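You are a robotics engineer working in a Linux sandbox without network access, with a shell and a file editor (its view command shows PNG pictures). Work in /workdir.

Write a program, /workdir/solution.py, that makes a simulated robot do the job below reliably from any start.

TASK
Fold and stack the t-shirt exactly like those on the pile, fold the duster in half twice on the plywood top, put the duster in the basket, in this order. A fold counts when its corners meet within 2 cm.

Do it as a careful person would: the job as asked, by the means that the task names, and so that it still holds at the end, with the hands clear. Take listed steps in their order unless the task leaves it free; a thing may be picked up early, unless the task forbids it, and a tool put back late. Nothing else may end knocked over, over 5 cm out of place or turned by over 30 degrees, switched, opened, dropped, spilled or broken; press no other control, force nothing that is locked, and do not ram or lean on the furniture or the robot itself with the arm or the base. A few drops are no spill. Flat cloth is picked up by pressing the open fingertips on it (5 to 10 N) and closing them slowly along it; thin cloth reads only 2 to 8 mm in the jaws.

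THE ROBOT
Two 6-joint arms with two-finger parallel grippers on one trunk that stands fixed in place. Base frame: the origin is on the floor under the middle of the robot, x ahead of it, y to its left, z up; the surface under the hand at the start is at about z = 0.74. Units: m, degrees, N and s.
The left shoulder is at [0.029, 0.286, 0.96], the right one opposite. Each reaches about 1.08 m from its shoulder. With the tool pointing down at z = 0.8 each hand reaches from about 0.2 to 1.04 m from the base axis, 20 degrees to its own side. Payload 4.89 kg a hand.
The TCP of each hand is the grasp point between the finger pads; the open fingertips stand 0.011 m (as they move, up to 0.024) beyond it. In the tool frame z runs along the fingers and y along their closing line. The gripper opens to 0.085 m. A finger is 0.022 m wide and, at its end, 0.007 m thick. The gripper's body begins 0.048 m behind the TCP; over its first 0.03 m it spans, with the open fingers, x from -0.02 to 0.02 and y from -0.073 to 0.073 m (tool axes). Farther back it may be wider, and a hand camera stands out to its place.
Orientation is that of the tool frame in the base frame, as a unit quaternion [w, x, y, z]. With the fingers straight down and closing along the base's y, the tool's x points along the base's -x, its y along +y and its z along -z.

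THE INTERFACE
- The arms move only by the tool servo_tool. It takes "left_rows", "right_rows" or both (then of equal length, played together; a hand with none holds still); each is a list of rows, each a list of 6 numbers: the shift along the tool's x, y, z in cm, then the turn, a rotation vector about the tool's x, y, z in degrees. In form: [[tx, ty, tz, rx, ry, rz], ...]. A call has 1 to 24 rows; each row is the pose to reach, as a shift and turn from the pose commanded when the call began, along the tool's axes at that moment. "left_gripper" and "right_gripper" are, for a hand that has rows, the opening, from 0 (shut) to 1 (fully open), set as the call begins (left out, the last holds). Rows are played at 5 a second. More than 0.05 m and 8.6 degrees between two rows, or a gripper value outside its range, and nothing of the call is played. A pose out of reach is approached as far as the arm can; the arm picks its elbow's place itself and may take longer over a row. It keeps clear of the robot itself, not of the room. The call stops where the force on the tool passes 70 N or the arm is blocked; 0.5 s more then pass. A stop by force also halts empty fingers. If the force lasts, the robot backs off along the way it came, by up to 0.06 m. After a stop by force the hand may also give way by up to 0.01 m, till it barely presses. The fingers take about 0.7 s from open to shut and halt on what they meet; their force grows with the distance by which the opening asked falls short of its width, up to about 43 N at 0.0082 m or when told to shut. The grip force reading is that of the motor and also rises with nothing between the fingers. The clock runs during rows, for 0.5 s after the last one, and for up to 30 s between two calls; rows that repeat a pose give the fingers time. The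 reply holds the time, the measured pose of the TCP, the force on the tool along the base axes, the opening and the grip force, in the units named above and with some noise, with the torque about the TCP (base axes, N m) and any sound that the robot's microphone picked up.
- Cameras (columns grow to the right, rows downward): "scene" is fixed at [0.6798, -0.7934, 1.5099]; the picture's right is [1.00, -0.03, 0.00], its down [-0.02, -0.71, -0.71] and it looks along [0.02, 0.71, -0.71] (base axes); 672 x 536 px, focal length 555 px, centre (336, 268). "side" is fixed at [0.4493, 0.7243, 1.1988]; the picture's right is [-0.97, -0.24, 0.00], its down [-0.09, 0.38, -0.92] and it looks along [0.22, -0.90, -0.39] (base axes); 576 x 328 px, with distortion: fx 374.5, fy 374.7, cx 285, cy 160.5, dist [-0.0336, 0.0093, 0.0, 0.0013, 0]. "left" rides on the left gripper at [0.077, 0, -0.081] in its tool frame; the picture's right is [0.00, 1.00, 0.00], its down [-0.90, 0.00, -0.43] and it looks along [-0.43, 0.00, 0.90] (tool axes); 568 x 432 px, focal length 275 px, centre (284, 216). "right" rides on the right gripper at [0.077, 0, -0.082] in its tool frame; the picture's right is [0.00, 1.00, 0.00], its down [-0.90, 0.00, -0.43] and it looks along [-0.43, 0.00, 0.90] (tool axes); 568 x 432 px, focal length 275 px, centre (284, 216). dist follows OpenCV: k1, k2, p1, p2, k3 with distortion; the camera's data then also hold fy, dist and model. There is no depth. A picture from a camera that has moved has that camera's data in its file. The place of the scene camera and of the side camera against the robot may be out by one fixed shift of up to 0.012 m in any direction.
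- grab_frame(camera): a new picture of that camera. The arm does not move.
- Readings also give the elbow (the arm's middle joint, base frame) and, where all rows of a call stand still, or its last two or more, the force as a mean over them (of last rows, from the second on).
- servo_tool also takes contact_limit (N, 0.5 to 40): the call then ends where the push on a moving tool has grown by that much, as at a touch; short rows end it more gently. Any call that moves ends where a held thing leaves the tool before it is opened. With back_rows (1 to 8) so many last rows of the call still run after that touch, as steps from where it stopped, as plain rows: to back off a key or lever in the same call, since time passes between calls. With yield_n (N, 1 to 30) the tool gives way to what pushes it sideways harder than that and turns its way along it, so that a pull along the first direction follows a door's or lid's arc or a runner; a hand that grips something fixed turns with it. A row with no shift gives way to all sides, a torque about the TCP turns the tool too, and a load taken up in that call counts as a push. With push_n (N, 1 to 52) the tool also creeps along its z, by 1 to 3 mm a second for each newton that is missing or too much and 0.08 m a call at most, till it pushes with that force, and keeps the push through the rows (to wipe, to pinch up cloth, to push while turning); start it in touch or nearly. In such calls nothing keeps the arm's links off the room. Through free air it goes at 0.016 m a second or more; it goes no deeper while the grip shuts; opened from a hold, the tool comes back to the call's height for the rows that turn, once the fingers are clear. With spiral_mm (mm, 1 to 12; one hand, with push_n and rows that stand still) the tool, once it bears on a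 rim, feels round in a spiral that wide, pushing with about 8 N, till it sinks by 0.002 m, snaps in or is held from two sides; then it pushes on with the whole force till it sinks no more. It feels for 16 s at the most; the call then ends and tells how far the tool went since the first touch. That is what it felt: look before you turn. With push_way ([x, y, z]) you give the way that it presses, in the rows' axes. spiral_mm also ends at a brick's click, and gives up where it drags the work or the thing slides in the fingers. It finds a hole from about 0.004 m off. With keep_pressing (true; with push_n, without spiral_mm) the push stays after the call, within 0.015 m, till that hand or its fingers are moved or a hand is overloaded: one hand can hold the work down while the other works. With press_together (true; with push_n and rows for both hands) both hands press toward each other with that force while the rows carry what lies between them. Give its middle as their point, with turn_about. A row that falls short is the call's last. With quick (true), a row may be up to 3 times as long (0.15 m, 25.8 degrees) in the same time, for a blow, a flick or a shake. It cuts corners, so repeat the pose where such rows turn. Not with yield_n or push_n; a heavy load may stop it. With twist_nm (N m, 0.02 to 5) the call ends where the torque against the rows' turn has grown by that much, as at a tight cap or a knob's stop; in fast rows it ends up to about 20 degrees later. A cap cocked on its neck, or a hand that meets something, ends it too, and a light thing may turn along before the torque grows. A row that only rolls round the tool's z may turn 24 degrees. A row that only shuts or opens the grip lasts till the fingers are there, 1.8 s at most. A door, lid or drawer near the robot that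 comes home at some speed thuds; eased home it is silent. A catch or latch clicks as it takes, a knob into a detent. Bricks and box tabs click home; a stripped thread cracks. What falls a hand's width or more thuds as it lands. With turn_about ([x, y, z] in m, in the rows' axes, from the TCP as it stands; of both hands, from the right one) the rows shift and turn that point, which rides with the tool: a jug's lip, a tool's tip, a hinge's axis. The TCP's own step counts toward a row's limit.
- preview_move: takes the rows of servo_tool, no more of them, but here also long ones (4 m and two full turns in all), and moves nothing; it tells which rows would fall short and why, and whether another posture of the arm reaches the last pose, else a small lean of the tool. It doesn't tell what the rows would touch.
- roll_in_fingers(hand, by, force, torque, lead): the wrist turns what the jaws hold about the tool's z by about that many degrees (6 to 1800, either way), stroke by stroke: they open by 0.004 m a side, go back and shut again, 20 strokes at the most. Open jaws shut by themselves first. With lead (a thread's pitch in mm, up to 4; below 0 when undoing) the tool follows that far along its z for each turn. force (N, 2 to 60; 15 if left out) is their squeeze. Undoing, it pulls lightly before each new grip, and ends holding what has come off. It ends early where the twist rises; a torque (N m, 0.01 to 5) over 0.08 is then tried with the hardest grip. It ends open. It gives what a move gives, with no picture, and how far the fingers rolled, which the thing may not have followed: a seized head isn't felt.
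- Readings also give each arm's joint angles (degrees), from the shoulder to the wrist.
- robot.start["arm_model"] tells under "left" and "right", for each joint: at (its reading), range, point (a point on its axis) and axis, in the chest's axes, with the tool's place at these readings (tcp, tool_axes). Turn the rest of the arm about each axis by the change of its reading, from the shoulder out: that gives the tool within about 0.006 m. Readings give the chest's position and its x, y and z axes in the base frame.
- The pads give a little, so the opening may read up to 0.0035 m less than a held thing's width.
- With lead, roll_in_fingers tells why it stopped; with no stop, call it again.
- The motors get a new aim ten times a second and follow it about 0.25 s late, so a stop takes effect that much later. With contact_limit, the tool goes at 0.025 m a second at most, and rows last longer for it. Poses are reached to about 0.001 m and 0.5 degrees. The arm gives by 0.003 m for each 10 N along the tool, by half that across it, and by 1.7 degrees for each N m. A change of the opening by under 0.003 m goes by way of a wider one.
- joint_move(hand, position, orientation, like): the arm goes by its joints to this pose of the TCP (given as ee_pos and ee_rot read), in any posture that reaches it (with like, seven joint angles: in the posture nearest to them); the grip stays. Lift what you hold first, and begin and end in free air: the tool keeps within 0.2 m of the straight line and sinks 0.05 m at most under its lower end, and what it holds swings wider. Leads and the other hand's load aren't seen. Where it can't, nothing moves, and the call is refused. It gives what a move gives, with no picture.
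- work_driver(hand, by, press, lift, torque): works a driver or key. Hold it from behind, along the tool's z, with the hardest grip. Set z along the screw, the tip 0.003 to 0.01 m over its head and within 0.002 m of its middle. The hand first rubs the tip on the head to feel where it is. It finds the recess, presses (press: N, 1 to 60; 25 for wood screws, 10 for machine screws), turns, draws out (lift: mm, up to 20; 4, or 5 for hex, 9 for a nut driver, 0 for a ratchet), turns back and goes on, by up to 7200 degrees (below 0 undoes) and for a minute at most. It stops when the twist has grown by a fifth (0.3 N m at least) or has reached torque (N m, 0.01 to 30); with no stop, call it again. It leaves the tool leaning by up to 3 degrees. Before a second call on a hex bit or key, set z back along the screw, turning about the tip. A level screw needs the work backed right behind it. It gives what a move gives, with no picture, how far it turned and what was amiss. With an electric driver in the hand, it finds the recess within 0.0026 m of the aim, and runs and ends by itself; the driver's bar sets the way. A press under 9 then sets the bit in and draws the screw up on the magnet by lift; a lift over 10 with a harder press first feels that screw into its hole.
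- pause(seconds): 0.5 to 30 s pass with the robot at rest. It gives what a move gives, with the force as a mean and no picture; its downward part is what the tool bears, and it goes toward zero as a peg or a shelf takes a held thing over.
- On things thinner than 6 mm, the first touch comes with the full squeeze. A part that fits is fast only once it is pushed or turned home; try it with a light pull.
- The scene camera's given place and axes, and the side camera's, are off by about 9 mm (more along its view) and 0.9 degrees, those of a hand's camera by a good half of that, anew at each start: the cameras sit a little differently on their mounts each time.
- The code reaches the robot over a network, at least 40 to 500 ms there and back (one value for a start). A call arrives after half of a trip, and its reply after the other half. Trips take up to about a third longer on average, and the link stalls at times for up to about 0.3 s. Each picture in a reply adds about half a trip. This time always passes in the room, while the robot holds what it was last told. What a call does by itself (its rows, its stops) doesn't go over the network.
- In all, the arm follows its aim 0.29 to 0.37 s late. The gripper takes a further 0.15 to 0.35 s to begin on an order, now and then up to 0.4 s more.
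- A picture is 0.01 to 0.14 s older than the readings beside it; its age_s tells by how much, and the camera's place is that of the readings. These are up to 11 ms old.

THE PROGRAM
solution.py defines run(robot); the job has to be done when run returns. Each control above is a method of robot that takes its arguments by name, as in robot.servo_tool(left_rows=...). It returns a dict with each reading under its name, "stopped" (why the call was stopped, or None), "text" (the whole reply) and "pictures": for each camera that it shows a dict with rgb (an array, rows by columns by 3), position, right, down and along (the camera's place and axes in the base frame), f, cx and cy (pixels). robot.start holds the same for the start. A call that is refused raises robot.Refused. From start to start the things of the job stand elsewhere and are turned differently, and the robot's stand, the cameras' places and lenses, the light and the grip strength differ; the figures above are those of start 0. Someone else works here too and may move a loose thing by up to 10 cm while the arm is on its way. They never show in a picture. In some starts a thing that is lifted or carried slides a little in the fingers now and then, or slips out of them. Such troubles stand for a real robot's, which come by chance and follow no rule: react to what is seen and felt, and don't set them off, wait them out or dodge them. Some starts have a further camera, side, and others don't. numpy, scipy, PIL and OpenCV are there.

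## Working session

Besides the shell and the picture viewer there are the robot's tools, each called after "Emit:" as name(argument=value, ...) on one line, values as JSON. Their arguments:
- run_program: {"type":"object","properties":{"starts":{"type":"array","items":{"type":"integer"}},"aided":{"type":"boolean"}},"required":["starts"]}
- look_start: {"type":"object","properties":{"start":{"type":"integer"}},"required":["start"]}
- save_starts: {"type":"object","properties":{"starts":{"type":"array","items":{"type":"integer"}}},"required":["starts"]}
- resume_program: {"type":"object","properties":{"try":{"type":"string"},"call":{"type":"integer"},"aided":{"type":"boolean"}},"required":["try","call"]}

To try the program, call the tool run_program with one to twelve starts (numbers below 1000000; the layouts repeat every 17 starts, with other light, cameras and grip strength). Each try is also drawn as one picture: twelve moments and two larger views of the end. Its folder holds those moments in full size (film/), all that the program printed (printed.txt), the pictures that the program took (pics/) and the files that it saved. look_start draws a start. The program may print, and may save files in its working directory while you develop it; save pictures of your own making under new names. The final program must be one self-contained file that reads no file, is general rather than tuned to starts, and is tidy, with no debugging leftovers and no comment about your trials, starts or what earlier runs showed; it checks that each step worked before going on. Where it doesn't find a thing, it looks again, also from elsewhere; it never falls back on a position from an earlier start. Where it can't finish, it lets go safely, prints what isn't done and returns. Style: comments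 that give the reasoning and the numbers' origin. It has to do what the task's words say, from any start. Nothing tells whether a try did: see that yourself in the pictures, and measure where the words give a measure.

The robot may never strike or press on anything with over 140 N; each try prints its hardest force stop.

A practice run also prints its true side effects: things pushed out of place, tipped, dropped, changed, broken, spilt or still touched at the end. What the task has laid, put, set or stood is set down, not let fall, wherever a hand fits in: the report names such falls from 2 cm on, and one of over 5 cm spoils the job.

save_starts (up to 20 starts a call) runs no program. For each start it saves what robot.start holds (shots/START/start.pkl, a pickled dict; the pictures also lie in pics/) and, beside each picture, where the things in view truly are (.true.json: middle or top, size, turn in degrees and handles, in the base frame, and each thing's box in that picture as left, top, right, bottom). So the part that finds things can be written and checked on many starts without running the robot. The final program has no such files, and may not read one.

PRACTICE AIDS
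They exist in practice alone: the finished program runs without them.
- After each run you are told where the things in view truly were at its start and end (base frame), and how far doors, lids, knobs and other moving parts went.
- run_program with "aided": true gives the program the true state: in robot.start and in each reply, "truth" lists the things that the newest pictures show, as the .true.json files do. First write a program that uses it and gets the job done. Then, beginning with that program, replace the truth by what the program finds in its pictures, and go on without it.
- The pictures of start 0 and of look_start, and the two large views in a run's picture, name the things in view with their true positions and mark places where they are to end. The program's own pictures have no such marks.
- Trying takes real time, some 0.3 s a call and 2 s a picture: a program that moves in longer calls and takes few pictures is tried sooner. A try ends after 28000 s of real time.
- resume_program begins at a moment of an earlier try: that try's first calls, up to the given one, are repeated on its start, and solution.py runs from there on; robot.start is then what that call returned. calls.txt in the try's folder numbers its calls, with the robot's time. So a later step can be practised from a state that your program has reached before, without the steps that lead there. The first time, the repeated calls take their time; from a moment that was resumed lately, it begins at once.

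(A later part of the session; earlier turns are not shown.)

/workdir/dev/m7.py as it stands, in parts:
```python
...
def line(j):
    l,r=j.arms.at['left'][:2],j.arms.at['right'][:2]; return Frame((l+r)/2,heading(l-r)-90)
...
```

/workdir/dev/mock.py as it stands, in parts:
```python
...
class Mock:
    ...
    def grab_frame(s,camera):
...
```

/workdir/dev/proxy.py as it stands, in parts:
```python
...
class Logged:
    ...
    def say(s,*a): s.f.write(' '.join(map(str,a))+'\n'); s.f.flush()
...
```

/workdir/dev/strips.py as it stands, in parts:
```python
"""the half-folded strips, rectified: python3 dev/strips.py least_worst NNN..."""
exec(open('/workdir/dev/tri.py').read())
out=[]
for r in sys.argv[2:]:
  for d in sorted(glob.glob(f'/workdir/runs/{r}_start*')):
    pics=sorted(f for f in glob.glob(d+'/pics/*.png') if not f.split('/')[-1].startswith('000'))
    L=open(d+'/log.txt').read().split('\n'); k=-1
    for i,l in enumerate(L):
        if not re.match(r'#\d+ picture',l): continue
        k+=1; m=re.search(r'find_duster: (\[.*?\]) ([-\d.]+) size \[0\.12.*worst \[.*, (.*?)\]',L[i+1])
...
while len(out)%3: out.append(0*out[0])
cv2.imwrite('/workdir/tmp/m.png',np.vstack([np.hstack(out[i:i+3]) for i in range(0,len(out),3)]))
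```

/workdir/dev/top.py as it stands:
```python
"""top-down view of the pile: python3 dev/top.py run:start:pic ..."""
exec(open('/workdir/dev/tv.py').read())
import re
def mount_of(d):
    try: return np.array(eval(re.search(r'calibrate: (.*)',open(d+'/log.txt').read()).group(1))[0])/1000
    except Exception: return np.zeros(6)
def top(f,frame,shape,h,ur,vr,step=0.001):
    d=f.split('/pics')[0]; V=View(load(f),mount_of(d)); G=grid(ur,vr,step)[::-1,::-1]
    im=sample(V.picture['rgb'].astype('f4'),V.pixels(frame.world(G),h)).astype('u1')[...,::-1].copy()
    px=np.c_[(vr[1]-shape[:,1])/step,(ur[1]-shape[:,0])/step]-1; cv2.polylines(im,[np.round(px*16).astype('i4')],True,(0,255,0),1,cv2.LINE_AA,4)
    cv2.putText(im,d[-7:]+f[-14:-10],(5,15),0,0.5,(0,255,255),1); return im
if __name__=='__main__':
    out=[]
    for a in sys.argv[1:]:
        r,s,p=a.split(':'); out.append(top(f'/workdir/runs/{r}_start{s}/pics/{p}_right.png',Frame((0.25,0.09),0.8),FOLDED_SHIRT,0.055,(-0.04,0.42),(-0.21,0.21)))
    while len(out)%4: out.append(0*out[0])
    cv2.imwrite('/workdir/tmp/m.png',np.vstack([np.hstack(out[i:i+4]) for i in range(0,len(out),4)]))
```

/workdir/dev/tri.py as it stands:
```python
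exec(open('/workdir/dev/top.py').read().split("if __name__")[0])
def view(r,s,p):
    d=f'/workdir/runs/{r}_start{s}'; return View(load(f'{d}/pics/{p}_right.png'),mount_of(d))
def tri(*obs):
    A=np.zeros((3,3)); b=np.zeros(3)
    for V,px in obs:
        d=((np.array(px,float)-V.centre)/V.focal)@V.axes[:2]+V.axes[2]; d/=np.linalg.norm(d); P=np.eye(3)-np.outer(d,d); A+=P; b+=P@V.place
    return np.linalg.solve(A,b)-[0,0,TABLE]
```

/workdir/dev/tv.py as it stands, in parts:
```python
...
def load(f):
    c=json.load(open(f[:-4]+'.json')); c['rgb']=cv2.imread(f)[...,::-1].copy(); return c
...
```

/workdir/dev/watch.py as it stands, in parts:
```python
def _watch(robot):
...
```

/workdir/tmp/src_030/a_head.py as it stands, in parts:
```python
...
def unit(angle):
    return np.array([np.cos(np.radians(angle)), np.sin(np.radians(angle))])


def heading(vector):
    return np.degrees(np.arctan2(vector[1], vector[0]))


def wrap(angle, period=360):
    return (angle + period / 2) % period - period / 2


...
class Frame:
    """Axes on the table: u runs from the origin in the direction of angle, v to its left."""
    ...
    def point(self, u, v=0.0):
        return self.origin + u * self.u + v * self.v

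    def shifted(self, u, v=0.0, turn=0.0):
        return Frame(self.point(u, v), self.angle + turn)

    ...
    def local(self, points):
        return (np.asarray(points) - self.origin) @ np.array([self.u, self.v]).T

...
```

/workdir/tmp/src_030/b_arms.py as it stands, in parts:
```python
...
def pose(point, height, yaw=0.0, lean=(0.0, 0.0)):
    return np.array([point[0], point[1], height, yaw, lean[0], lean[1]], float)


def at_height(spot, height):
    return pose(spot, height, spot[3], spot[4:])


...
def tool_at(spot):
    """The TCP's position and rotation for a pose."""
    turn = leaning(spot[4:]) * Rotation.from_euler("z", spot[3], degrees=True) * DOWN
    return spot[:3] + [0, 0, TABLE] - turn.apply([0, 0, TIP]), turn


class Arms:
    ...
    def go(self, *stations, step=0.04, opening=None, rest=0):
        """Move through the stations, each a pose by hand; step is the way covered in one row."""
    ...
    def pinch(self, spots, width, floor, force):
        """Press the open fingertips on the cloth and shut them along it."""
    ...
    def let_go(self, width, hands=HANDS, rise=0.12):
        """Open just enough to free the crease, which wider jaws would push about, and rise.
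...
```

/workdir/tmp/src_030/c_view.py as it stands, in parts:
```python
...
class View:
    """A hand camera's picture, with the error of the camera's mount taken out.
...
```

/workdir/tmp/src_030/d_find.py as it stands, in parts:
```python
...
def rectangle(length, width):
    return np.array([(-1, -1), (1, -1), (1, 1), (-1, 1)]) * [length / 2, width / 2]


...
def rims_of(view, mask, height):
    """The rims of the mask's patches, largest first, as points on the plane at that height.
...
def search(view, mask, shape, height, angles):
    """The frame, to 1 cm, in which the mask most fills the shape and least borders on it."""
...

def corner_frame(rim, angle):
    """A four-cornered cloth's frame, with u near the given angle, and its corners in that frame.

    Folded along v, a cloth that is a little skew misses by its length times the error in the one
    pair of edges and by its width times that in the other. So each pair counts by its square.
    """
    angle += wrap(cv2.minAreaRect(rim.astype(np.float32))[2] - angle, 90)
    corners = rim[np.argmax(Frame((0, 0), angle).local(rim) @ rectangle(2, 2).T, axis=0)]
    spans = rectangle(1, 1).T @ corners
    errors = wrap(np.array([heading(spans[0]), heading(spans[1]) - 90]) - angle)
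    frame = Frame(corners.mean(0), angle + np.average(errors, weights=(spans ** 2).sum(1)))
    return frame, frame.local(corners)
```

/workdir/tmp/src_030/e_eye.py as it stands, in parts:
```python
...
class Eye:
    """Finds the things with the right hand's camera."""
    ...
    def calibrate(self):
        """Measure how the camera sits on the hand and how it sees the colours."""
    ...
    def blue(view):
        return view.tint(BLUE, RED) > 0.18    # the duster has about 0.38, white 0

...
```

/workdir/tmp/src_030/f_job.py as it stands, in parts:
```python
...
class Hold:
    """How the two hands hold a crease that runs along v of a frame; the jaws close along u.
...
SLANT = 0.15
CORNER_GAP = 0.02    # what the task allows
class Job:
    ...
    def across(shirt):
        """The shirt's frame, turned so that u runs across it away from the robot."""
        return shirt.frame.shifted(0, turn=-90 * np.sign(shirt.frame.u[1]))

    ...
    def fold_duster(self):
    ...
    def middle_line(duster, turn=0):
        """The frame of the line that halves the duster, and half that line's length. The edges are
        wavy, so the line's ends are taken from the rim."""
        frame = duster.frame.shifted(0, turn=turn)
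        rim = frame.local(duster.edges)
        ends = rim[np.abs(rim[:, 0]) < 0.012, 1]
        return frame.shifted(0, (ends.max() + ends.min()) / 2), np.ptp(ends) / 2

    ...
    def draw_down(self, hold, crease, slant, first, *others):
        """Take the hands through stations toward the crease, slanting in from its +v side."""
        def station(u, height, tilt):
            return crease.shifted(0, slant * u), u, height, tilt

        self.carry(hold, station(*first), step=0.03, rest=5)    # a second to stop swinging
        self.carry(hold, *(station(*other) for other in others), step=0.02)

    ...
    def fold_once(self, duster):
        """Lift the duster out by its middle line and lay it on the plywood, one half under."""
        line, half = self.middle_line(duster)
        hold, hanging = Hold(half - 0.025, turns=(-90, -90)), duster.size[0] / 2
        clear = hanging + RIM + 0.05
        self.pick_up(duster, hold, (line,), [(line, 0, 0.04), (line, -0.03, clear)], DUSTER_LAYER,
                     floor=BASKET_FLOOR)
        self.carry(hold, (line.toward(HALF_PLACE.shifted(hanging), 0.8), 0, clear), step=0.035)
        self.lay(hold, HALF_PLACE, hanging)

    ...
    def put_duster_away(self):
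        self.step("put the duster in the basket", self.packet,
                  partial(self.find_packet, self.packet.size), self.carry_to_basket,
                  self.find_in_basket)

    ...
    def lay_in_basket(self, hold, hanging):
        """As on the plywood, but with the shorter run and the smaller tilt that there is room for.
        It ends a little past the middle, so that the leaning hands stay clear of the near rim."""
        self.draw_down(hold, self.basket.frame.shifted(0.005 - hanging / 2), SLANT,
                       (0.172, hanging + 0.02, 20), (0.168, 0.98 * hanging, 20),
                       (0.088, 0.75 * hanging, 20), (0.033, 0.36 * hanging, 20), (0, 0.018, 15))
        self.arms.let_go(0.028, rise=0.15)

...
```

```bash
cd /workdir && cat > dev/edge.py <<'EOF'
"""flat duster's long edges (red far, blue near) against the strip's outline (black): python3 dev/edge.py NNN..."""
exec(open('/workdir/dev/tri.py').read())
ds=[d for r in sys.argv[1:] for d in sorted(glob.glob(f'/workdir/runs/{r}_start*'))]
out=[]
for d in ds:
    pics=sorted(f for f in glob.glob(d+'/pics/*.png') if not f.split('/')[-1].startswith('000'))
    L=open(d+'/log.txt').read().split('\n'); k=-1; got={}
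    for i,l in enumerate(L):
        if not re.match(r'#\d+ picture',l): continue
        k+=1; m=re.search(r'find_duster: (\[.*?\]) ([-\d.]+) size \[(0\.2|0\.12)',L[i+1])
        if m and m.group(3) not in got:
            V=View(load(pics[k]),mount_of(d)); rim=rims_of(V,Eye.blue(V),0.005 if m.group(3)=='0.2' else 0.003)[0][0]
            got[m.group(3)]=Frame(eval(m.group(1)),float(m.group(2))).local(rim)*1000
    f,s=got['0.2'],got['0.12']; im=np.full((240,1280,3),255,'u1')
    for y in range(45,76,5): cv2.line(im,(0,(75-y)*8),(1280,(75-y)*8),(220,220,220))
    def plot(v,u,c):
        for a,b in zip(v,u): cv2.circle(im,(int(640-4*a),int((75-b)*8)),1,c,-1)
    plot(f[f[:,0]>100,1],f[f[:,0]>100,0]-62,(0,0,255)); plot(f[f[:,0]<-100,1],-f[f[:,0]<-100,0]-62,(255,0,0)); plot(s[s[:,0]>40,1],s[s[:,0]>40,0],(0,0,0))
    cv2.putText(im,d[-12:],(5,15),0,0.5,(0,0,0),1); out.append(im)
cv2.imwrite('/workdir/tmp/m.png',np.vstack(out))
EOF
python3 dev/edge.py 030 2>&1 | tail -3
```

```text
(no output)
```

View /workdir/tmp/m.png

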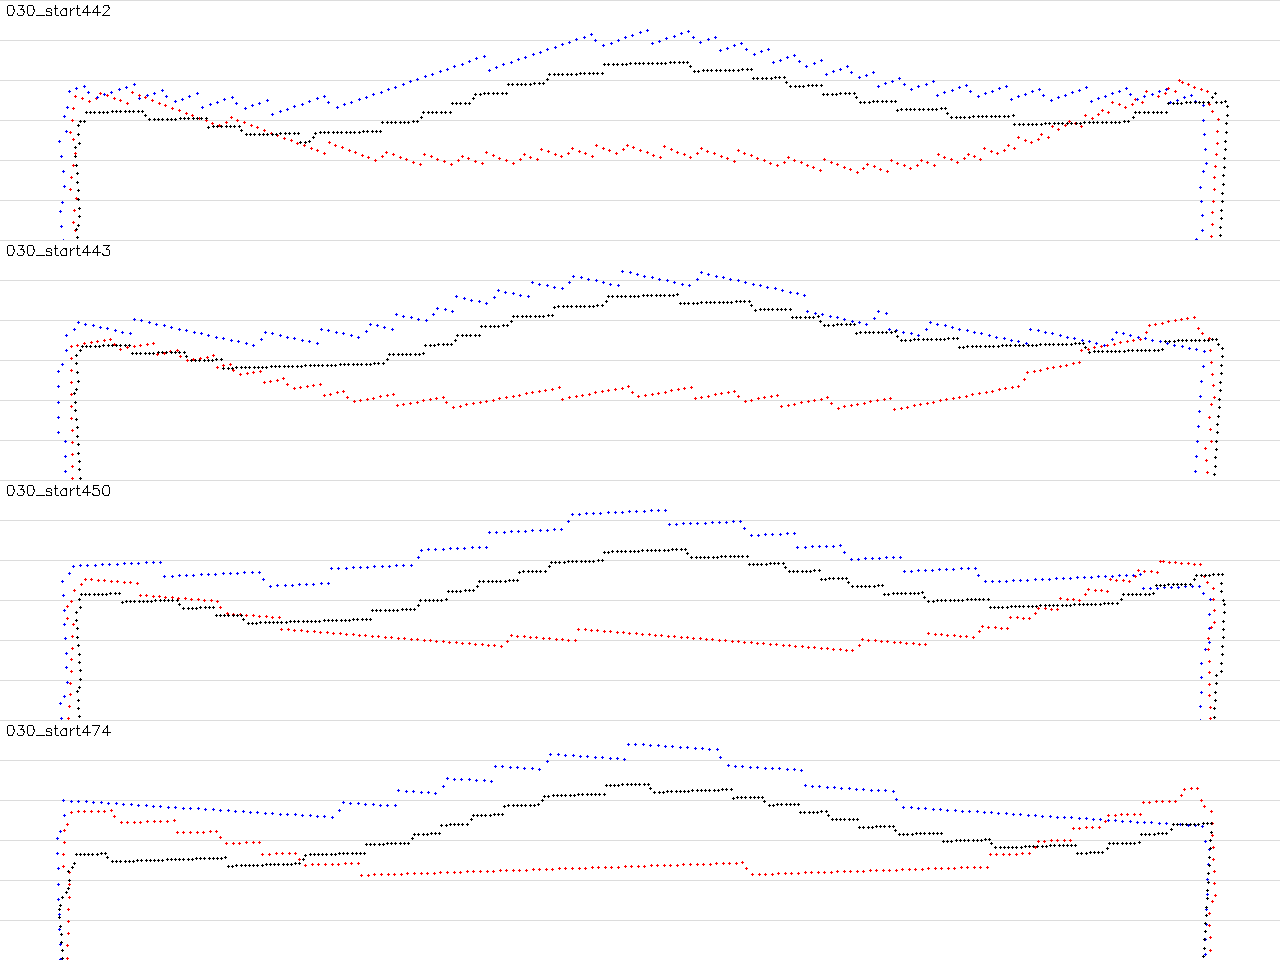

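```bash
cd /workdir && python3 - <<'EOF'
import cv2,numpy as np
ims=[cv2.imread(f'tmp/c0{n}.png') for n in (25,27,28)]
H=max(i.shape[0] for i in ims)
cv2.imwrite('tmp/m.png',np.hstack([np.pad(i[:,:1000],((0,H-i.shape[0]),(0,8),(0,0))) for i in ims[1:]]))
EOF
grep -H "vary" runs/027_*/log.txt runs/028_*/log.txt; cat dev/e11.py | tail -28
```

```text
runs/027_start420/log.txt:vary 1.5
runs/027_start421/log.txt:vary 3
runs/027_start422/log.txt:vary 4.5
runs/027_start423/log.txt:vary 6
runs/028_start422/log.txt:vary 4.5 True
runs/028_start423/log.txt:vary 6 True
runs/028_start424/log.txt:vary 4.5 False
runs/028_start425/log.txt:vary 6 False
def drag_away(A):
    g=np.array([0.55,-0.74])
    A.go({'right':pose(g,0.15,90)}); A.pinch({'right':pose(g,0,90)},0.04,0,7)
    A.holding=set(); A.go({'right':pose(g+[0,-0.05],0.05,90)},{'right':pose((0.5,-1.1),0.1,90)},step=0.045); A.let_go(0.05,['right'],0.2)
def experiment(robot):
    J=Job(robot); n=robot.number; G=globals(); A=J.arms
    G.update(CORNER_GAP=0.1,SKEW=(1.5,3,4.5,6)[n%4],LONGER=(0.002,0.003,0.004,0.004)[n%4],SLANT=0.1); robot.say('vary',SKEW)
    J.eye.calibrate(); drag_away(J.arms)
    flat=J.eye.find_duster(0,OVER_BASKET,0.016); length,width=flat.size
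    J.fold_once(flat); find_half=partial(J.find_fold,HALF_PLACE,(length/2,width)); half=find_half()
    old=Job.carry
    def snap(): robot.grab_frame(camera='right'); robot.say('   snap')
    def carry(self,hold,*st,**k):
        if len(st)==4: snap()
        old(self,hold,*st,**k)
    Job.carry=carry; J.fold_again(half)
    J.packet=J.find_packet((width/2,length/2))
    P=J.packet.frame; peek(J,'right',(*P.point(0.06,0),0.0),(*P.point(0.06,-0.2),0.2),P.angle+90)
    J.put_duster_away(); D=J.find_in_basket()
    for sl in (0.1,):
        G['SLANT']=sl; J.lay_in_basket_again(D); D=J.find_in_basket()
        P=J.basket.frame; peek(J,'right',(*P.point(0.07,0),0.0),(*P.point(0.07,-0.2),0.22),P.angle+90)
    print('all done')
def run(robot):
    robot=Logged(robot); _watch(robot)
    try: experiment(robot)
    except Exception:
        import traceback; robot.say('      !!',traceback.format_exc()[-900:]); print('crashed, see log')
```

View /workdir/tmp/m.png

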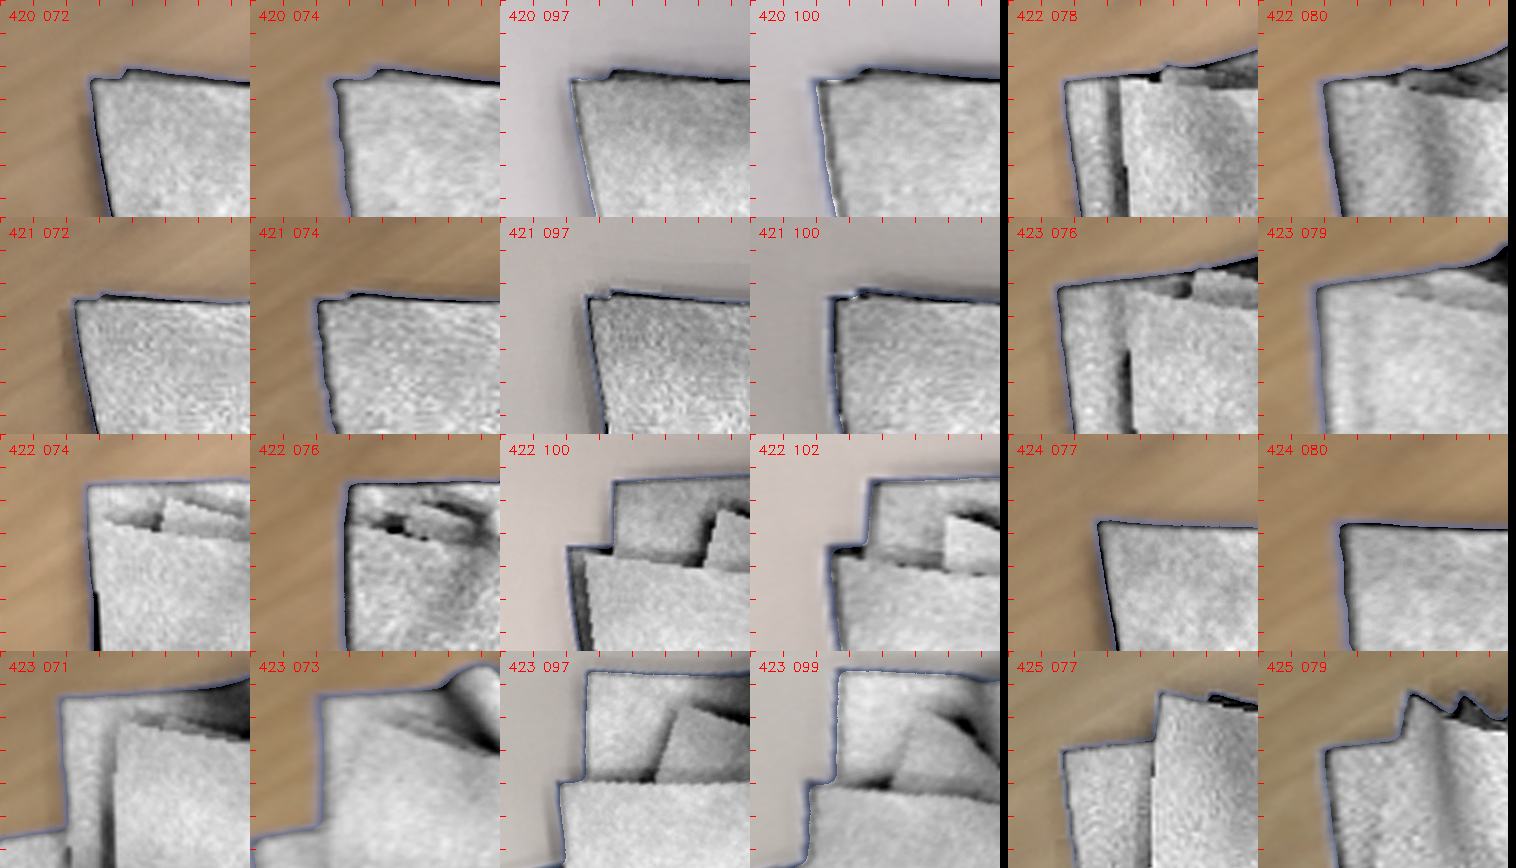

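```bash
cd /workdir && python3 - <<'EOF'
import re
p='src/d_find.py'; s=open(p).read()
old=s[s.index('def corner_frame'):]
new='''def corner_frame(rim, angle):
    """A four-cornered cloth's frame, with u near the given angle, and its corners in that frame.

    The duster is a degree or two out of square. The frame follows its longer pair of edges: the
    first fold lays these on each other, and the second one must keep them in line.
    """
    angle += wrap(cv2.minAreaRect(rim.astype(np.float32))[2] - angle, 90)
    corners = rim[np.argmax(Frame((0, 0), angle).local(rim) @ rectangle(2, 2).T, axis=0)]
    longer = max(rectangle(1, 1).T @ corners, key=np.linalg.norm)
    frame = Frame(corners.mean(0), angle + wrap(heading(longer) - angle, 90))
    return frame, frame.local(corners)
'''
open(p,'w').write(s.replace(old,new))
p='src/f_job.py'; s=open(p).read()
s=s.replace('''        line, half = self.middle_line(duster)
        hold, hanging = Hold(half - 0.025''','''        line, half = self.middle_line(duster)
        line = line.shifted(0.001)    # the round of the crease takes 0.002 more of the lower half
        hold, hanging = Hold(half - 0.025''')
s=s.replace('''        """As on the plywood, but with the shorter run and the smaller tilt that there is room for.
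        It ends a little past the middle, so that the leaning hands stay clear of the near rim."""
        self.draw_down(hold, self.basket.frame.shifted(0.005 - hanging / 2), SLANT,''','''        """As on the plywood, but with the smaller tilt and the run that there is room for. That is
        two thirds as long, so it slants more for the same way across. It ends a little past the
        middle, so that the leaning hands stay clear of the near rim."""
        self.draw_down(hold, self.basket.frame.shifted(0.005 - hanging / 2), 1.5 * SLANT,''')
open(p,'w').write(s)
EOF
cat > dev/e14.py <<'EOF'

# duster only, with a low close-up of the four open corners
def drag_away(A):
    g=np.array([0.55,-0.74])
    A.go({'right':pose(g,0.15,90)}); A.pinch({'right':pose(g,0,90)},0.04,0,7)
    A.holding=set(); A.go({'right':pose(g+[0,-0.05],0.05,90)},{'right':pose((0.5,-1.1),0.1,90)},step=0.045); A.let_go(0.05,['right'],0.2)
def low_peek(job,robot,hand,target,eye,yaw,off=46):
    d=np.subtract(target,eye); t=np.degrees(np.arctan2(np.hypot(*d[:2]),-d[2]))
    spot=pose(eye,eye[2],yaw,(t-off)*unit(yaw)); spot[:3]-=tool_at(spot)[1].apply([0.077,0,-0.105])
    try:
        job.arms.go({hand:at_height(spot,spot[2]+0.15)},{hand:spot},rest=2,step=0.045); robot.grab_frame(camera=hand); robot.say('   low'); job.arms.go({hand:at_height(spot,spot[2]+0.15)},step=0.045)
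    except Interrupted as e: robot.say('   peek',e)
def experiment(robot):
    J=Job(robot); n=robot.number; G=globals(); A=J.arms
    G.update(CORNER_GAP=0.1)
    J.eye.calibrate(); drag_away(J.arms)
    J.fold_duster()
    P=J.packet.frame; low_peek(J,robot,'right',(*P.point(0.07,0.05),0.0),(*P.point(0.26,0.05),0.118),P.angle+180)
    J.put_duster_away()
    print('all done')
def run(robot):
    robot=Logged(robot); _watch(robot)
    try: experiment(robot)
    except Exception:
        import traceback; robot.say('      !!',traceback.format_exc()[-900:]); print('crashed, see log')
EOF
cat dev/build.sh; dev/build.sh dev/proxy.py dev/peek.py dev/watch.py dev/e14.py; cat dev/m7.py | head -60; python3 dev/m7.py 0 2>&1 | tail -20
```

```text
#!/bin/bash
# build.sh [dev files...] : solution.py = src + the dev files
cd /workdir; cat src/[a-z]_*.py "$@" > solution.py; python3 -m py_compile solution.py && echo built
built
"""whole program through the mock: python3 dev/m7.py start [dx dy dangle]"""
import os,sys,json,glob; sys.path.insert(0,'/workdir/dev'); from mock import *
exec(open('/workdir/solution.py').read()); own='Logged' in globals()
if not own: exec(open('/workdir/dev/proxy.py').read())
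n=int(sys.argv[1]); os.makedirs(f'/workdir/tmp/mock_start{n}',exist_ok=True); os.chdir(f'/workdir/tmp/mock_start{n}')
find_mount=lambda *a:np.zeros(6)
T={t['name']:t for c in('scene',) for t in json.load(open(f'/workdir/shots/{n}/pics/000_{c}.true.json'))['things']}
SH={0:((0.595,-0.477),96.9),1:((0.589,-0.448),-90.5),2:((0.605,-0.483),80.5),3:((0.592,-0.436),-91.2),4:((0.598,-0.443),-101),5:((0.605,-0.48),96.3),6:((0.593,-0.48),84.8),7:((0.599,-0.482),98.3),8:((0.6,-0.478),90.7),9:((0.603,-0.438),-90.1),15:((0.593,-0.446),-81.5),16:((0.581,-0.431),-81.1)}
d=[float(a) for a in sys.argv[2:5]] or [0,0,0]
k=Frame(T['wash basket']['top'][:2],T['wash basket']['yaw']+90)
W=dict(shirt=(Frame(np.add(SH[n][0],d[:2]),SH[n][1]+d[2]),FLAT_SHIRT,0.003),duster=(k,rectangle(0.254,0.29),0.006))
O=(235,130,80); B=(60,100,190); PILE=Frame((0.25,0.091),0)
def paint(m):
    return [(PILE.world(FOLDED_SHIRT),0.04,O),(k.world(BASKET),RIM,(200,200,200))]+[(f.world(s),z,c) for (f,s,z),c in((W['shirt'],O),(W['duster'],B))]
m=Mock(n,paint)
def after(name,fn):
    old=getattr(Job,name)
    def new(self,*seen):
        old(self,*seen); fn(self)
    setattr(Job,name,new)
def line(j):
    l,r=j.arms.at['left'][:2],j.arms.at['right'][:2]; return Frame((l+r)/2,heading(l-r)-90)
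def near(j):
    up=W['shirt'][0].u[1]>0; f=line(j).shifted(SIDE-0.015,turn=90 if up else -90)
    W['shirt']=(f,shirt_shape(*((FOLDED_SIDE,OPEN_SIDE) if up else (OPEN_SIDE,FOLDED_SIDE))),0.003)
after('fold_near_side',near)
after('fold_far_side',lambda j:W.update(shirt=(W['shirt'][0],STRIP,0.003)))
after('draw_nearer',lambda j:W.update(shirt=(Frame(line(j).origin,W['shirt'][0].angle).shifted(-0.3*np.sign(W['shirt'][0].u[1])),STRIP,0.003)))
after('stack',lambda j:W.update(shirt=(PILE,FOLDED_SHIRT,0.055)))
after('fold_once',lambda j:W.update(duster=(line(j).shifted(0.06),rectangle(0.127,0.29),0.006)))
after('fold_again',lambda j:W.update(duster=(line(j).shifted(0.07),rectangle(0.145,0.127),0.006)))
after('lay_packet_again',lambda j:W.update(duster=(line(j).shifted(0.07),rectangle(0.145,0.127),0.006)))
after('carry_to_basket',lambda j:W.update(duster=(line(j).shifted(0.07),rectangle(0.145,0.127),0.012)))
m.held=lambda h:0.006
run(m if own else Logged(m)); print('time',round(m.t),'calls',m.n)
os.system(r"grep -B1 '!!' log.txt | grep -v '^--' | sed -E 's/ F\[[^]]*\]//g; s/(\.[0-9]{3})[0-9]+/\1/g; s/\.0,/,/g; s/ o0\.[0-9]+//g' | cut -c1-190")
#37 [2s t=74.3] lay/let_go/go | l [0.441, -0.325, 0.897] | r [0.652, -0.447, 0.897]
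      !! arms: 0.023 w1-upper [60, 64, 0, 27, 82, 113, 32.0] [-26, 18, 0, 111, 131, 65, 4.0]
#38 [2s t=78.8] <genexpr>/picture_from/go | l [0.42, 0.33, 1.096] | r [0.627, -0.247, 0.949]
      !! arms: 0.024 w1-upper [-7, -20, 0, 113, 93, 90, -7.0] [7, 21, 0, 93, 108, 98, -52.0]
all done
time 159 calls 62
```

Emit:
run_program(starts=[476,477,478,484,481,485,488,489])

```text
start 476: the program ran to its end; ended at 178 s after 81 calls; force stops 0; side effects: none; picture: runs/031_start476/film.png
truly, at the start (base frame, m): orange t-shirt middle [0.593, -0.445, 0.742]; duster middle [0.831, 0.083, 0.745]; plywood top top [0.63, -0.675, 0.74], turned -90.0 degrees; wash basket top [0.832, 0.081, 0.744], turned -79.0 degrees; folded orange t-shirt middle [0.433, 0.091, 0.769], turned -89.0 degrees; folded orange t-shirt middle [0.451, 0.096, 0.749], turned -91.0 degrees; basket middle [0.832, 0.081, 0.767], turned -79.0 degrees
truly, at the end (base frame, m): orange t-shirt middle [0.537, -0.807, 0.746]; duster middle [0.821, 0.079, 0.748]; wash basket top [0.832, 0.081, 0.744], turned -79.0 degrees; light switch rocker middle [1.034, 0.0, 1.193], turned to 7.0 degrees (shut -7.0, open 7.0); basket middle [0.832, 0.081, 0.767], turned -79.0 degrees; folded orange t-shirt middle [0.433, 0.091, 0.769], turned -89.0 degrees; folded orange t-shirt middle [0.451, 0.096, 0.749], turned -91.0 degrees
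truly, parts that move: light switch rocker turns from -7 (shut) to 7 (open) degrees: 7 at the start, 7 to 7 on the way, 7 at the end
all done

start 477: the program ran to its end; ended at 209 s after 81 calls; force stops 0; side effects: none; picture: runs/031_start477/film.png
truly, at the start (base frame, m): orange t-shirt middle [0.595, -0.475, 0.742]; duster middle [0.802, 0.101, 0.745]; plywood top top [0.63, -0.675, 0.74], turned -90.0 degrees; wash basket top [0.802, 0.099, 0.744], turned -94.0 degrees; basket middle [0.802, 0.099, 0.767], turned -94.0 degrees; folded orange t-shirt middle [0.433, 0.091, 0.769], turned -89.0 degrees; folded orange t-shirt middle [0.451, 0.096, 0.749], turned -91.0 degrees
truly, at the end (base frame, m): orange t-shirt middle [0.546, -0.804, 0.746]; duster middle [0.781, 0.096, 0.752]; plywood top top [0.63, -0.675, 0.74], turned -90.0 degrees; wash basket top [0.803, 0.099, 0.744], turned -94.0 degrees; light switch rocker middle [1.034, 0.0, 1.193], turned to 7.0 degrees (shut -7.0, open 7.0); basket middle [0.803, 0.099, 0.767], turned -94.0 degrees; folded orange t-shirt middle [0.433, 0.091, 0.769], turned -89.0 degrees; folded orange t-shirt middle [0.451, 0.096, 0.749], turned -91.0 degrees
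truly, parts that move: light switch rocker turns from -7 (shut) to 7 (open) degrees: 7 at the start, 7 to 7 on the way, 7 at the end
all done

start 478: the program ran to its end; ended at 458 s after 184 calls; force stops 0; side effects: none; picture: runs/031_start478/film.png
truly, at the start (base frame, m): orange t-shirt middle [0.598, -0.445, 0.742]; duster middle [0.845, 0.065, 0.745]; plywood top top [0.63, -0.675, 0.74], turned -90.0 degrees; wash basket top [0.846, 0.063, 0.744], turned -86.0 degrees; folded orange t-shirt middle [0.434, 0.091, 0.769], turned -89.0 degrees; folded orange t-shirt middle [0.451, 0.096, 0.749], turned -91.0 degrees
truly, at the end (base frame, m): orange t-shirt middle [0.548, -0.808, 0.746]; duster middle [0.58, -0.311, 0.75]; plywood top top [0.63, -0.675, 0.74], turned -90.0 degrees; wash basket top [0.846, 0.063, 0.744], turned -86.0 degrees; folded orange t-shirt middle [0.434, 0.091, 0.769], turned -89.0 degrees; folded orange t-shirt middle [0.451, 0.096, 0.749], turned -91.0 degrees; basket middle [0.846, 0.063, 0.767], turned -86.0 degrees
truly, parts that move: green flat box left side turns from 90 (shut) to 0 (open) degrees: 0 at the start, 0 to 0 on the way, 0 at the end; green flat box left lid wing turns from 90 (shut) to 0 (open) degrees: 0 at the start, 0 to 0 on the way, 0 at the end; green flat box back wall turns from 90 (shut) to 0 (open) degrees: -0 at the start, -0 to -0 on the way, -0 at the end; green flat box front wall turns from 90 (shut) to 0 (open) degrees: -0 at the start, -0 to -0 on the way, -0 at the end; green flat box lid turns from 90 (shut) to 0 (open) degrees: 0 at the start, 0 to 0 on the way, 0 at the end; green flat box inner wall turns from 90 (shut) to 0 (open) degrees: 0 at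 the start, 0 to 0 on the way, 0 at the end; light switch rocker turns from -7 (shut) to 7 (open) degrees: 7 at the start, 7 to 7 on the way, 7 at the end
fold the duster again: the fingers get no hold of the cloth
fold the duster again: the fingers get no hold of the cloth
fold the duster again: the fingers get no hold of the cloth
fold the duster again: the fingers get no hold of the cloth
crashed, see log

start 484: the program ran to its end; ended at 203 s after 81 calls; force stops 0; side effects: none; picture: runs/031_start484/film.png
truly, at the start (base frame, m): orange t-shirt middle [0.595, -0.445, 0.742]; duster middle [0.852, 0.065, 0.745]; plywood top top [0.63, -0.675, 0.74], turned -90.0 degrees; wash basket top [0.853, 0.064, 0.744], turned -86.0 degrees; folded orange t-shirt middle [0.434, 0.091, 0.769], turned -89.0 degrees; folded orange t-shirt middle [0.451, 0.096, 0.749], turned -91.0 degrees; basket middle [0.853, 0.064, 0.767], turned -86.0 degrees
truly, at the end (base frame, m): orange t-shirt middle [0.545, -0.808, 0.746]; duster middle [0.839, 0.068, 0.75]; plywood top top [0.63, -0.675, 0.74], turned -90.0 degrees; wash basket top [0.853, 0.064, 0.744], turned -86.0 degrees; light switch rocker middle [1.034, 0.0, 1.193], turned to 7.0 degrees (shut -7.0, open 7.0); basket middle [0.853, 0.064, 0.767], turned -86.0 degrees; folded orange t-shirt middle [0.434, 0.091, 0.769], turned -89.0 degrees; folded orange t-shirt middle [0.451, 0.096, 0.749], turned -91.0 degrees
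truly, parts that move: light switch rocker turns from -7 (shut) to 7 (open) degrees: 7 at the start, 7 to 7 on the way, 7 at the end
all done

start 481: the program ran to its end; ended at 224 s after 81 calls; force stops 0; side effects: none; picture: runs/031_start481/film.png
truly, at the start (base frame, m): orange t-shirt middle [0.594, -0.445, 0.742]; duster middle [0.826, 0.069, 0.745]; plywood top top [0.63, -0.675, 0.74], turned -90.0 degrees; wash basket top [0.827, 0.068, 0.744], turned -92.0 degrees; folded orange t-shirt middle [0.434, 0.091, 0.769], turned -89.0 degrees; folded orange t-shirt middle [0.451, 0.096, 0.749], turned -91.0 degrees; basket middle [0.827, 0.068, 0.767], turned -92.0 degrees
truly, at the end (base frame, m): orange t-shirt middle [0.542, -0.803, 0.746]; duster middle [0.816, 0.074, 0.753]; wash basket top [0.827, 0.068, 0.744], turned -92.0 degrees; light switch rocker middle [1.034, 0.0, 1.193], turned to 7.0 degrees (shut -7.0, open 7.0); basket middle [0.827, 0.068, 0.767], turned -92.0 degrees; folded orange t-shirt middle [0.434, 0.091, 0.769], turned -89.0 degrees; folded orange t-shirt middle [0.451, 0.096, 0.749], turned -91.0 degrees
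truly, parts that move: light switch rocker turns from -7 (shut) to 7 (open) degrees: 7 at the start, 7 to 7 on the way, 7 at the end
all done

start 485: the program ran to its end; ended at 202 s after 81 calls; force stops 0; side effects: none; picture: runs/031_start485/film.png
truly, at the start (base frame, m): orange t-shirt middle [0.595, -0.475, 0.742]; duster middle [0.803, 0.104, 0.745]; wash basket top [0.804, 0.103, 0.744], turned -91.0 degrees; folded orange t-shirt middle [0.434, 0.091, 0.769], turned -89.0 degrees; folded orange t-shirt middle [0.451, 0.096, 0.749], turned -91.0 degrees; basket middle [0.804, 0.103, 0.767], turned -91.0 degrees
truly, at the end (base frame, m): orange t-shirt middle [0.54, -0.833, 0.745]; duster middle [0.798, 0.101, 0.749]; wash basket top [0.804, 0.103, 0.744], turned -91.0 degrees; light switch rocker middle [1.034, 0.0, 1.193], turned to 7.0 degrees (shut -7.0, open 7.0); basket middle [0.804, 0.103, 0.767], turned -91.0 degrees; folded orange t-shirt middle [0.434, 0.091, 0.769], turned -89.0 degrees; folded orange t-shirt middle [0.451, 0.096, 0.749], turned -91.0 degrees
truly, parts that move: light switch rocker turns from -7 (shut) to 7 (open) degrees: 7 at the start, 7 to 7 on the way, 7 at the end
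all done

start 488: the program ran to its end; ended at 394 s after 185 calls; force stops 0; side effects: none; picture: runs/031_start488/film.png
truly, at the start (base frame, m): orange t-shirt middle [0.593, -0.445, 0.742]; duster middle [0.843, 0.066, 0.745]; plywood top top [0.63, -0.675, 0.74], turned -90.0 degrees; wash basket top [0.844, 0.065, 0.744], turned -97.0 degrees; folded orange t-shirt middle [0.434, 0.091, 0.769], turned -89.0 degrees; folded orange t-shirt middle [0.451, 0.096, 0.749], turned -91.0 degrees
truly, at the end (base frame, m): orange t-shirt middle [0.543, -0.805, 0.746]; duster middle [0.597, -0.338, 0.748]; plywood top top [0.63, -0.675, 0.74], turned -90.0 degrees; wash basket top [0.844, 0.065, 0.744], turned -97.0 degrees; folded orange t-shirt middle [0.434, 0.091, 0.769], turned -89.0 degrees; folded orange t-shirt middle [0.451, 0.096, 0.749], turned -91.0 degrees
truly, parts that move: green flat box left side turns from 90 (shut) to 0 (open) degrees: 0 at the start, 0 to 0 on the way, 0 at the end; green flat box left front ear turns from 90 (shut) to 0 (open) degrees: -0 at the start, -0 to -0 on the way, -0 at the end; green flat box back wall turns from 90 (shut) to 0 (open) degrees: -0 at the start, -0 to -0 on the way, -0 at the end; green flat box front wall turns from 90 (shut) to 0 (open) degrees: -0 at the start, -0 to -0 on the way, -0 at the end; green flat box wall top turns from 90 (shut) to 0 (open) degrees: -0 at the start, -0 to -0 on the way, -0 at the end; green flat box inner wall turns from 90 (shut) to 0 (open) degrees: 0 at the start, 0 to 0 on the way, 0 at the end; green flat box lid flap turns from 90 (shut) to 0 (open) degrees: 0 at the start, 0 to 0 on the way, 0 at the end; green flat box right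 side turns from 90 (shut) to 0 (open) degrees: 0 at the start, 0 to 0 on the way, 0 at the end
fold the duster again: the fingers get no hold of the cloth
fold the duster again: the fingers get no hold of the cloth
fold the duster again: the fingers get no hold of the cloth
fold the duster again: the fingers get no hold of the cloth
crashed, see log

start 489: the program ran to its end; ended at 187 s after 81 calls; force stops 0; side effects: none; picture: runs/031_start489/film.png
truly, at the start (base frame, m): orange t-shirt middle [0.593, -0.445, 0.742]; duster middle [0.804, 0.083, 0.745]; plywood top top [0.63, -0.675, 0.74], turned -90.0 degrees; wash basket top [0.805, 0.082, 0.744], turned -89.0 degrees; folded orange t-shirt middle [0.434, 0.091, 0.769], turned -89.0 degrees; folded orange t-shirt middle [0.451, 0.096, 0.749], turned -91.0 degrees; basket middle [0.805, 0.082, 0.767], turned -89.0 degrees
truly, at the end (base frame, m): orange t-shirt middle [0.538, -0.804, 0.747]; duster middle [0.788, 0.085, 0.756]; wash basket top [0.805, 0.082, 0.744], turned -89.0 degrees; light switch rocker middle [1.034, 0.0, 1.193], turned to 7.0 degrees (shut -7.0, open 7.0); basket middle [0.805, 0.082, 0.767], turned -89.0 degrees; folded orange t-shirt middle [0.434, 0.091, 0.769], turned -89.0 degrees; folded orange t-shirt middle [0.451, 0.096, 0.749], turned -91.0 degrees
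truly, parts that move: light switch rocker turns from -7 (shut) to 7 (open) degrees: 7 at the start, 7 to 7 on the way, 7 at the end
all done
```

```bash
cd /workdir; for s in 476 477 478 481 484 485 488 489; do echo == $s; grep -E "pinch:|find_duster|!!" runs/031_start$s/log.txt | cut -c1-150; done
```

```text
== 476
   pinch: [0.0851, 0.0033]
   find_duster: [0.835, 0.081] 9.4 size [0.247, 0.283] worst [0.003, 0.007, 0.009] gap 0.009
   pinch: [0.0028, 0.0022]
   find_duster: [0.588, -0.32] 59.3 size [0.124, 0.283] worst [0.002, 0.004, 0.006] gap 0.001
   pinch: [0.0059, 0.0039]
   find_duster: [0.581, -0.295] -31.9 size [0.141, 0.124] worst [0.002, 0.005, 0.008] gap 0.009
   pinch: [0.0063, 0.004]
   find_duster: [0.819, 0.081] 11.0 size [0.141, 0.124] worst [0.002, 0.005, 0.008] gap 0.009
== 477
   pinch: [0.0854, 0.0026]
   find_duster: [0.806, 0.098] -5.2 size [0.25, 0.284] worst [0.003, 0.008, 0.01] gap 0.009
   pinch: [0.003, 0.0023]
   find_duster: [0.587, -0.329] 57.6 size [0.125, 0.284] worst [0.005, 0.014, 0.026] gap 0.009
   pinch: [0.0042, 0.0051]
   find_duster: [0.581, -0.294] -31.5 size [0.142, 0.125] worst [0.004, 0.007, 0.011] gap 0.013
   pinch: [0.0045, 0.0037]
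   find_duster: [0.789, 0.099] -1.5 size [0.142, 0.125] worst [0.003, 0.009, 0.016] gap 0.027
== 478
   pinch: [0.0855, 0.0043]
   find_duster: [0.849, 0.062] 3.7 size [0.249, 0.283] worst [0.003, 0.008, 0.01] gap 0.008
   pinch: [0.0026, 0.0023]
   find_duster: [0.581, -0.311] 63.7 size [0.125, 0.283] worst [0.007, 0.012, 0.019] gap 0.008
   pinch: [0.0025, 0.0115]
   pinch: [0.0095, 0.01]
   pinch: [0.009, 0.0081]
   find_duster: [0.572, -0.303] 60.1 size [0.125, 0.283] worst [0.004, 0.012, 0.018] gap 0.022
   pinch: [0.0032, 0.0053]
   pinch: [0.0033, 0.0053]
   pinch: [0.0029, 0.0053]
   find_duster: [0.576, -0.302] 55.3 size [0.125, 0.283] worst [0.004, 0.023, 0.026] gap 0.047
   pinch: [0.0028, 0.0048]
   pinch: [0.0029, 0.0048]
   pinch: [0.0034, 0.0048]
   find_duster: [0.58, -0.302] 48.3 size [0.125, 0.283] worst [0.004, 0.025, 0.031] gap 0.057
   pinch: [0.0058, 0.0033]
   pinch: [0.0032, 0.0033]
   pinch: [0.0032, 0.0033]
   find_duster: [0.59, -0.297] 44.4 size [0.125, 0.283] worst [0.01, 0.033, 0.045] gap 0.102
      !! Traceback (most recent call last):
== 481
   pinch: [0.0853, 0.0042]
   find_duster: [0.83, 0.066] -3.1 size [0.248, 0.283] worst [0.003, 0.008, 0.01] gap 0.008
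   pinch: [0.0028, 0.0028]
   find_duster: [0.583, -0.32] 60.1 size [0.124, 0.283] worst [0.003, 0.008, 0.015] gap 0.003
   pinch: [0.0071, 0.0039]
   find_duster: [0.584, -0.296] -28.5 size [0.142, 0.124] worst [0.002, 0.008, 0.01] gap 0.017
   pinch: [0.0046, 0.0059]
   find_duster: [0.816, 0.074] 4.0 size [0.142, 0.124] worst [0.002, 0.006, 0.014] gap 0.013
== 484
   pinch: [0.0853, 0.0036]
   find_duster: [0.857, 0.065] 3.4 size [0.247, 0.284] worst [0.003, 0.007, 0.009] gap 0.009
   pinch: [0.0028, 0.0018]
   find_duster: [0.587, -0.32] 60.3 size [0.123, 0.284] worst [0.002, 0.005, 0.009] gap 0.001
   pinch: [0.0052, 0.0029]
   find_duster: [0.582, -0.292] -28.7 size [0.142, 0.123] worst [0.001, 0.005, 0.008] gap 0.003
   pinch: [0.0051, 0.0033]
   find_duster: [0.838, 0.068] 7.6 size [0.142, 0.123] worst [0.002, 0.004, 0.006] gap 0.008
== 485
   pinch: [0.0849, 0.0047]
   find_duster: [0.808, 0.102] -2.5 size [0.249, 0.283] worst [0.003, 0.008, 0.009] gap 0.009
   pinch: [0.0028, 0.0025]
   find_duster: [0.585, -0.32] 59.7 size [0.124, 0.283] worst [0.003, 0.005, 0.007] gap 0.001
   pinch: [0.0072, 0.004]
   find_duster: [0.581, -0.296] -30.7 size [0.141, 0.124] worst [0.001, 0.004, 0.005] gap 0.007
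   pinch: [0.0069, 0.0048]
   find_duster: [0.797, 0.101] -0.5 size [0.141, 0.124] worst [0.002, 0.004, 0.006] gap 0.012
== 488
   pinch: [0.0849, 0.0048]
   find_duster: [0.847, 0.064] -7.6 size [0.248, 0.283] worst [0.003, 0.008, 0.01] gap 0.009
   pinch: [0.0031, 0.0023]
   find_duster: [0.587, -0.325] 58.5 size [0.124, 0.283] worst [0.005, 0.013, 0.023] gap 0.010
   pinch: [0.0026, 0.0034]
   pinch: [0.0036, 0.0034]
   pinch: [0.0132, 0.0034]
   find_duster: [0.594, -0.326] 55.9 size [0.124, 0.283] worst [0.004, 0.008, 0.011] gap 0.009
   pinch: [0.0136, 0.0035]
   pinch: [0.0132, 0.0035]
   pinch: [0.0133, 0.0035]
   find_duster: [0.592, -0.334] 53.5 size [0.124, 0.283] worst [0.009, 0.015, 0.019] gap 0.012
   pinch: [0.0131, 0.0053]
   pinch: [0.0131, 0.0053]
   pinch: [0.0129, 0.0053]
   find_duster: [0.584, -0.347] 49.9 size [0.124, 0.283] worst [0.017, 0.029, 0.033] gap 0.026
   pinch: [0.0131, 0.0047]
   pinch: [0.0098, 0.0047]
   pinch: [0.0101, 0.0048]
   find_duster: [0.584, -0.354] 46.1 size [0.124, 0.283] worst [0.019, 0.035, 0.045] gap 0.037
      !! Traceback (most recent call last):
== 489
   pinch: [0.0851, 0.0035]
   find_duster: [0.807, 0.079] 0.6 size [0.245, 0.282] worst [0.003, 0.007, 0.009] gap 0.011
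   pinch: [0.0028, 0.0028]
   find_duster: [0.583, -0.323] 60.0 size [0.123, 0.282] worst [0.004, 0.007, 0.012] gap 0.003
   pinch: [0.0048, 0.0034]
   find_duster: [0.575, -0.294] -29.3 size [0.141, 0.123] worst [0.002, 0.004, 0.007] gap 0.004
   pinch: [0.0036, 0.0037]
   find_duster: [0.795, 0.085] 4.6 size [0.141, 0.123] worst [0.002, 0.006, 0.015] gap 0.018
```

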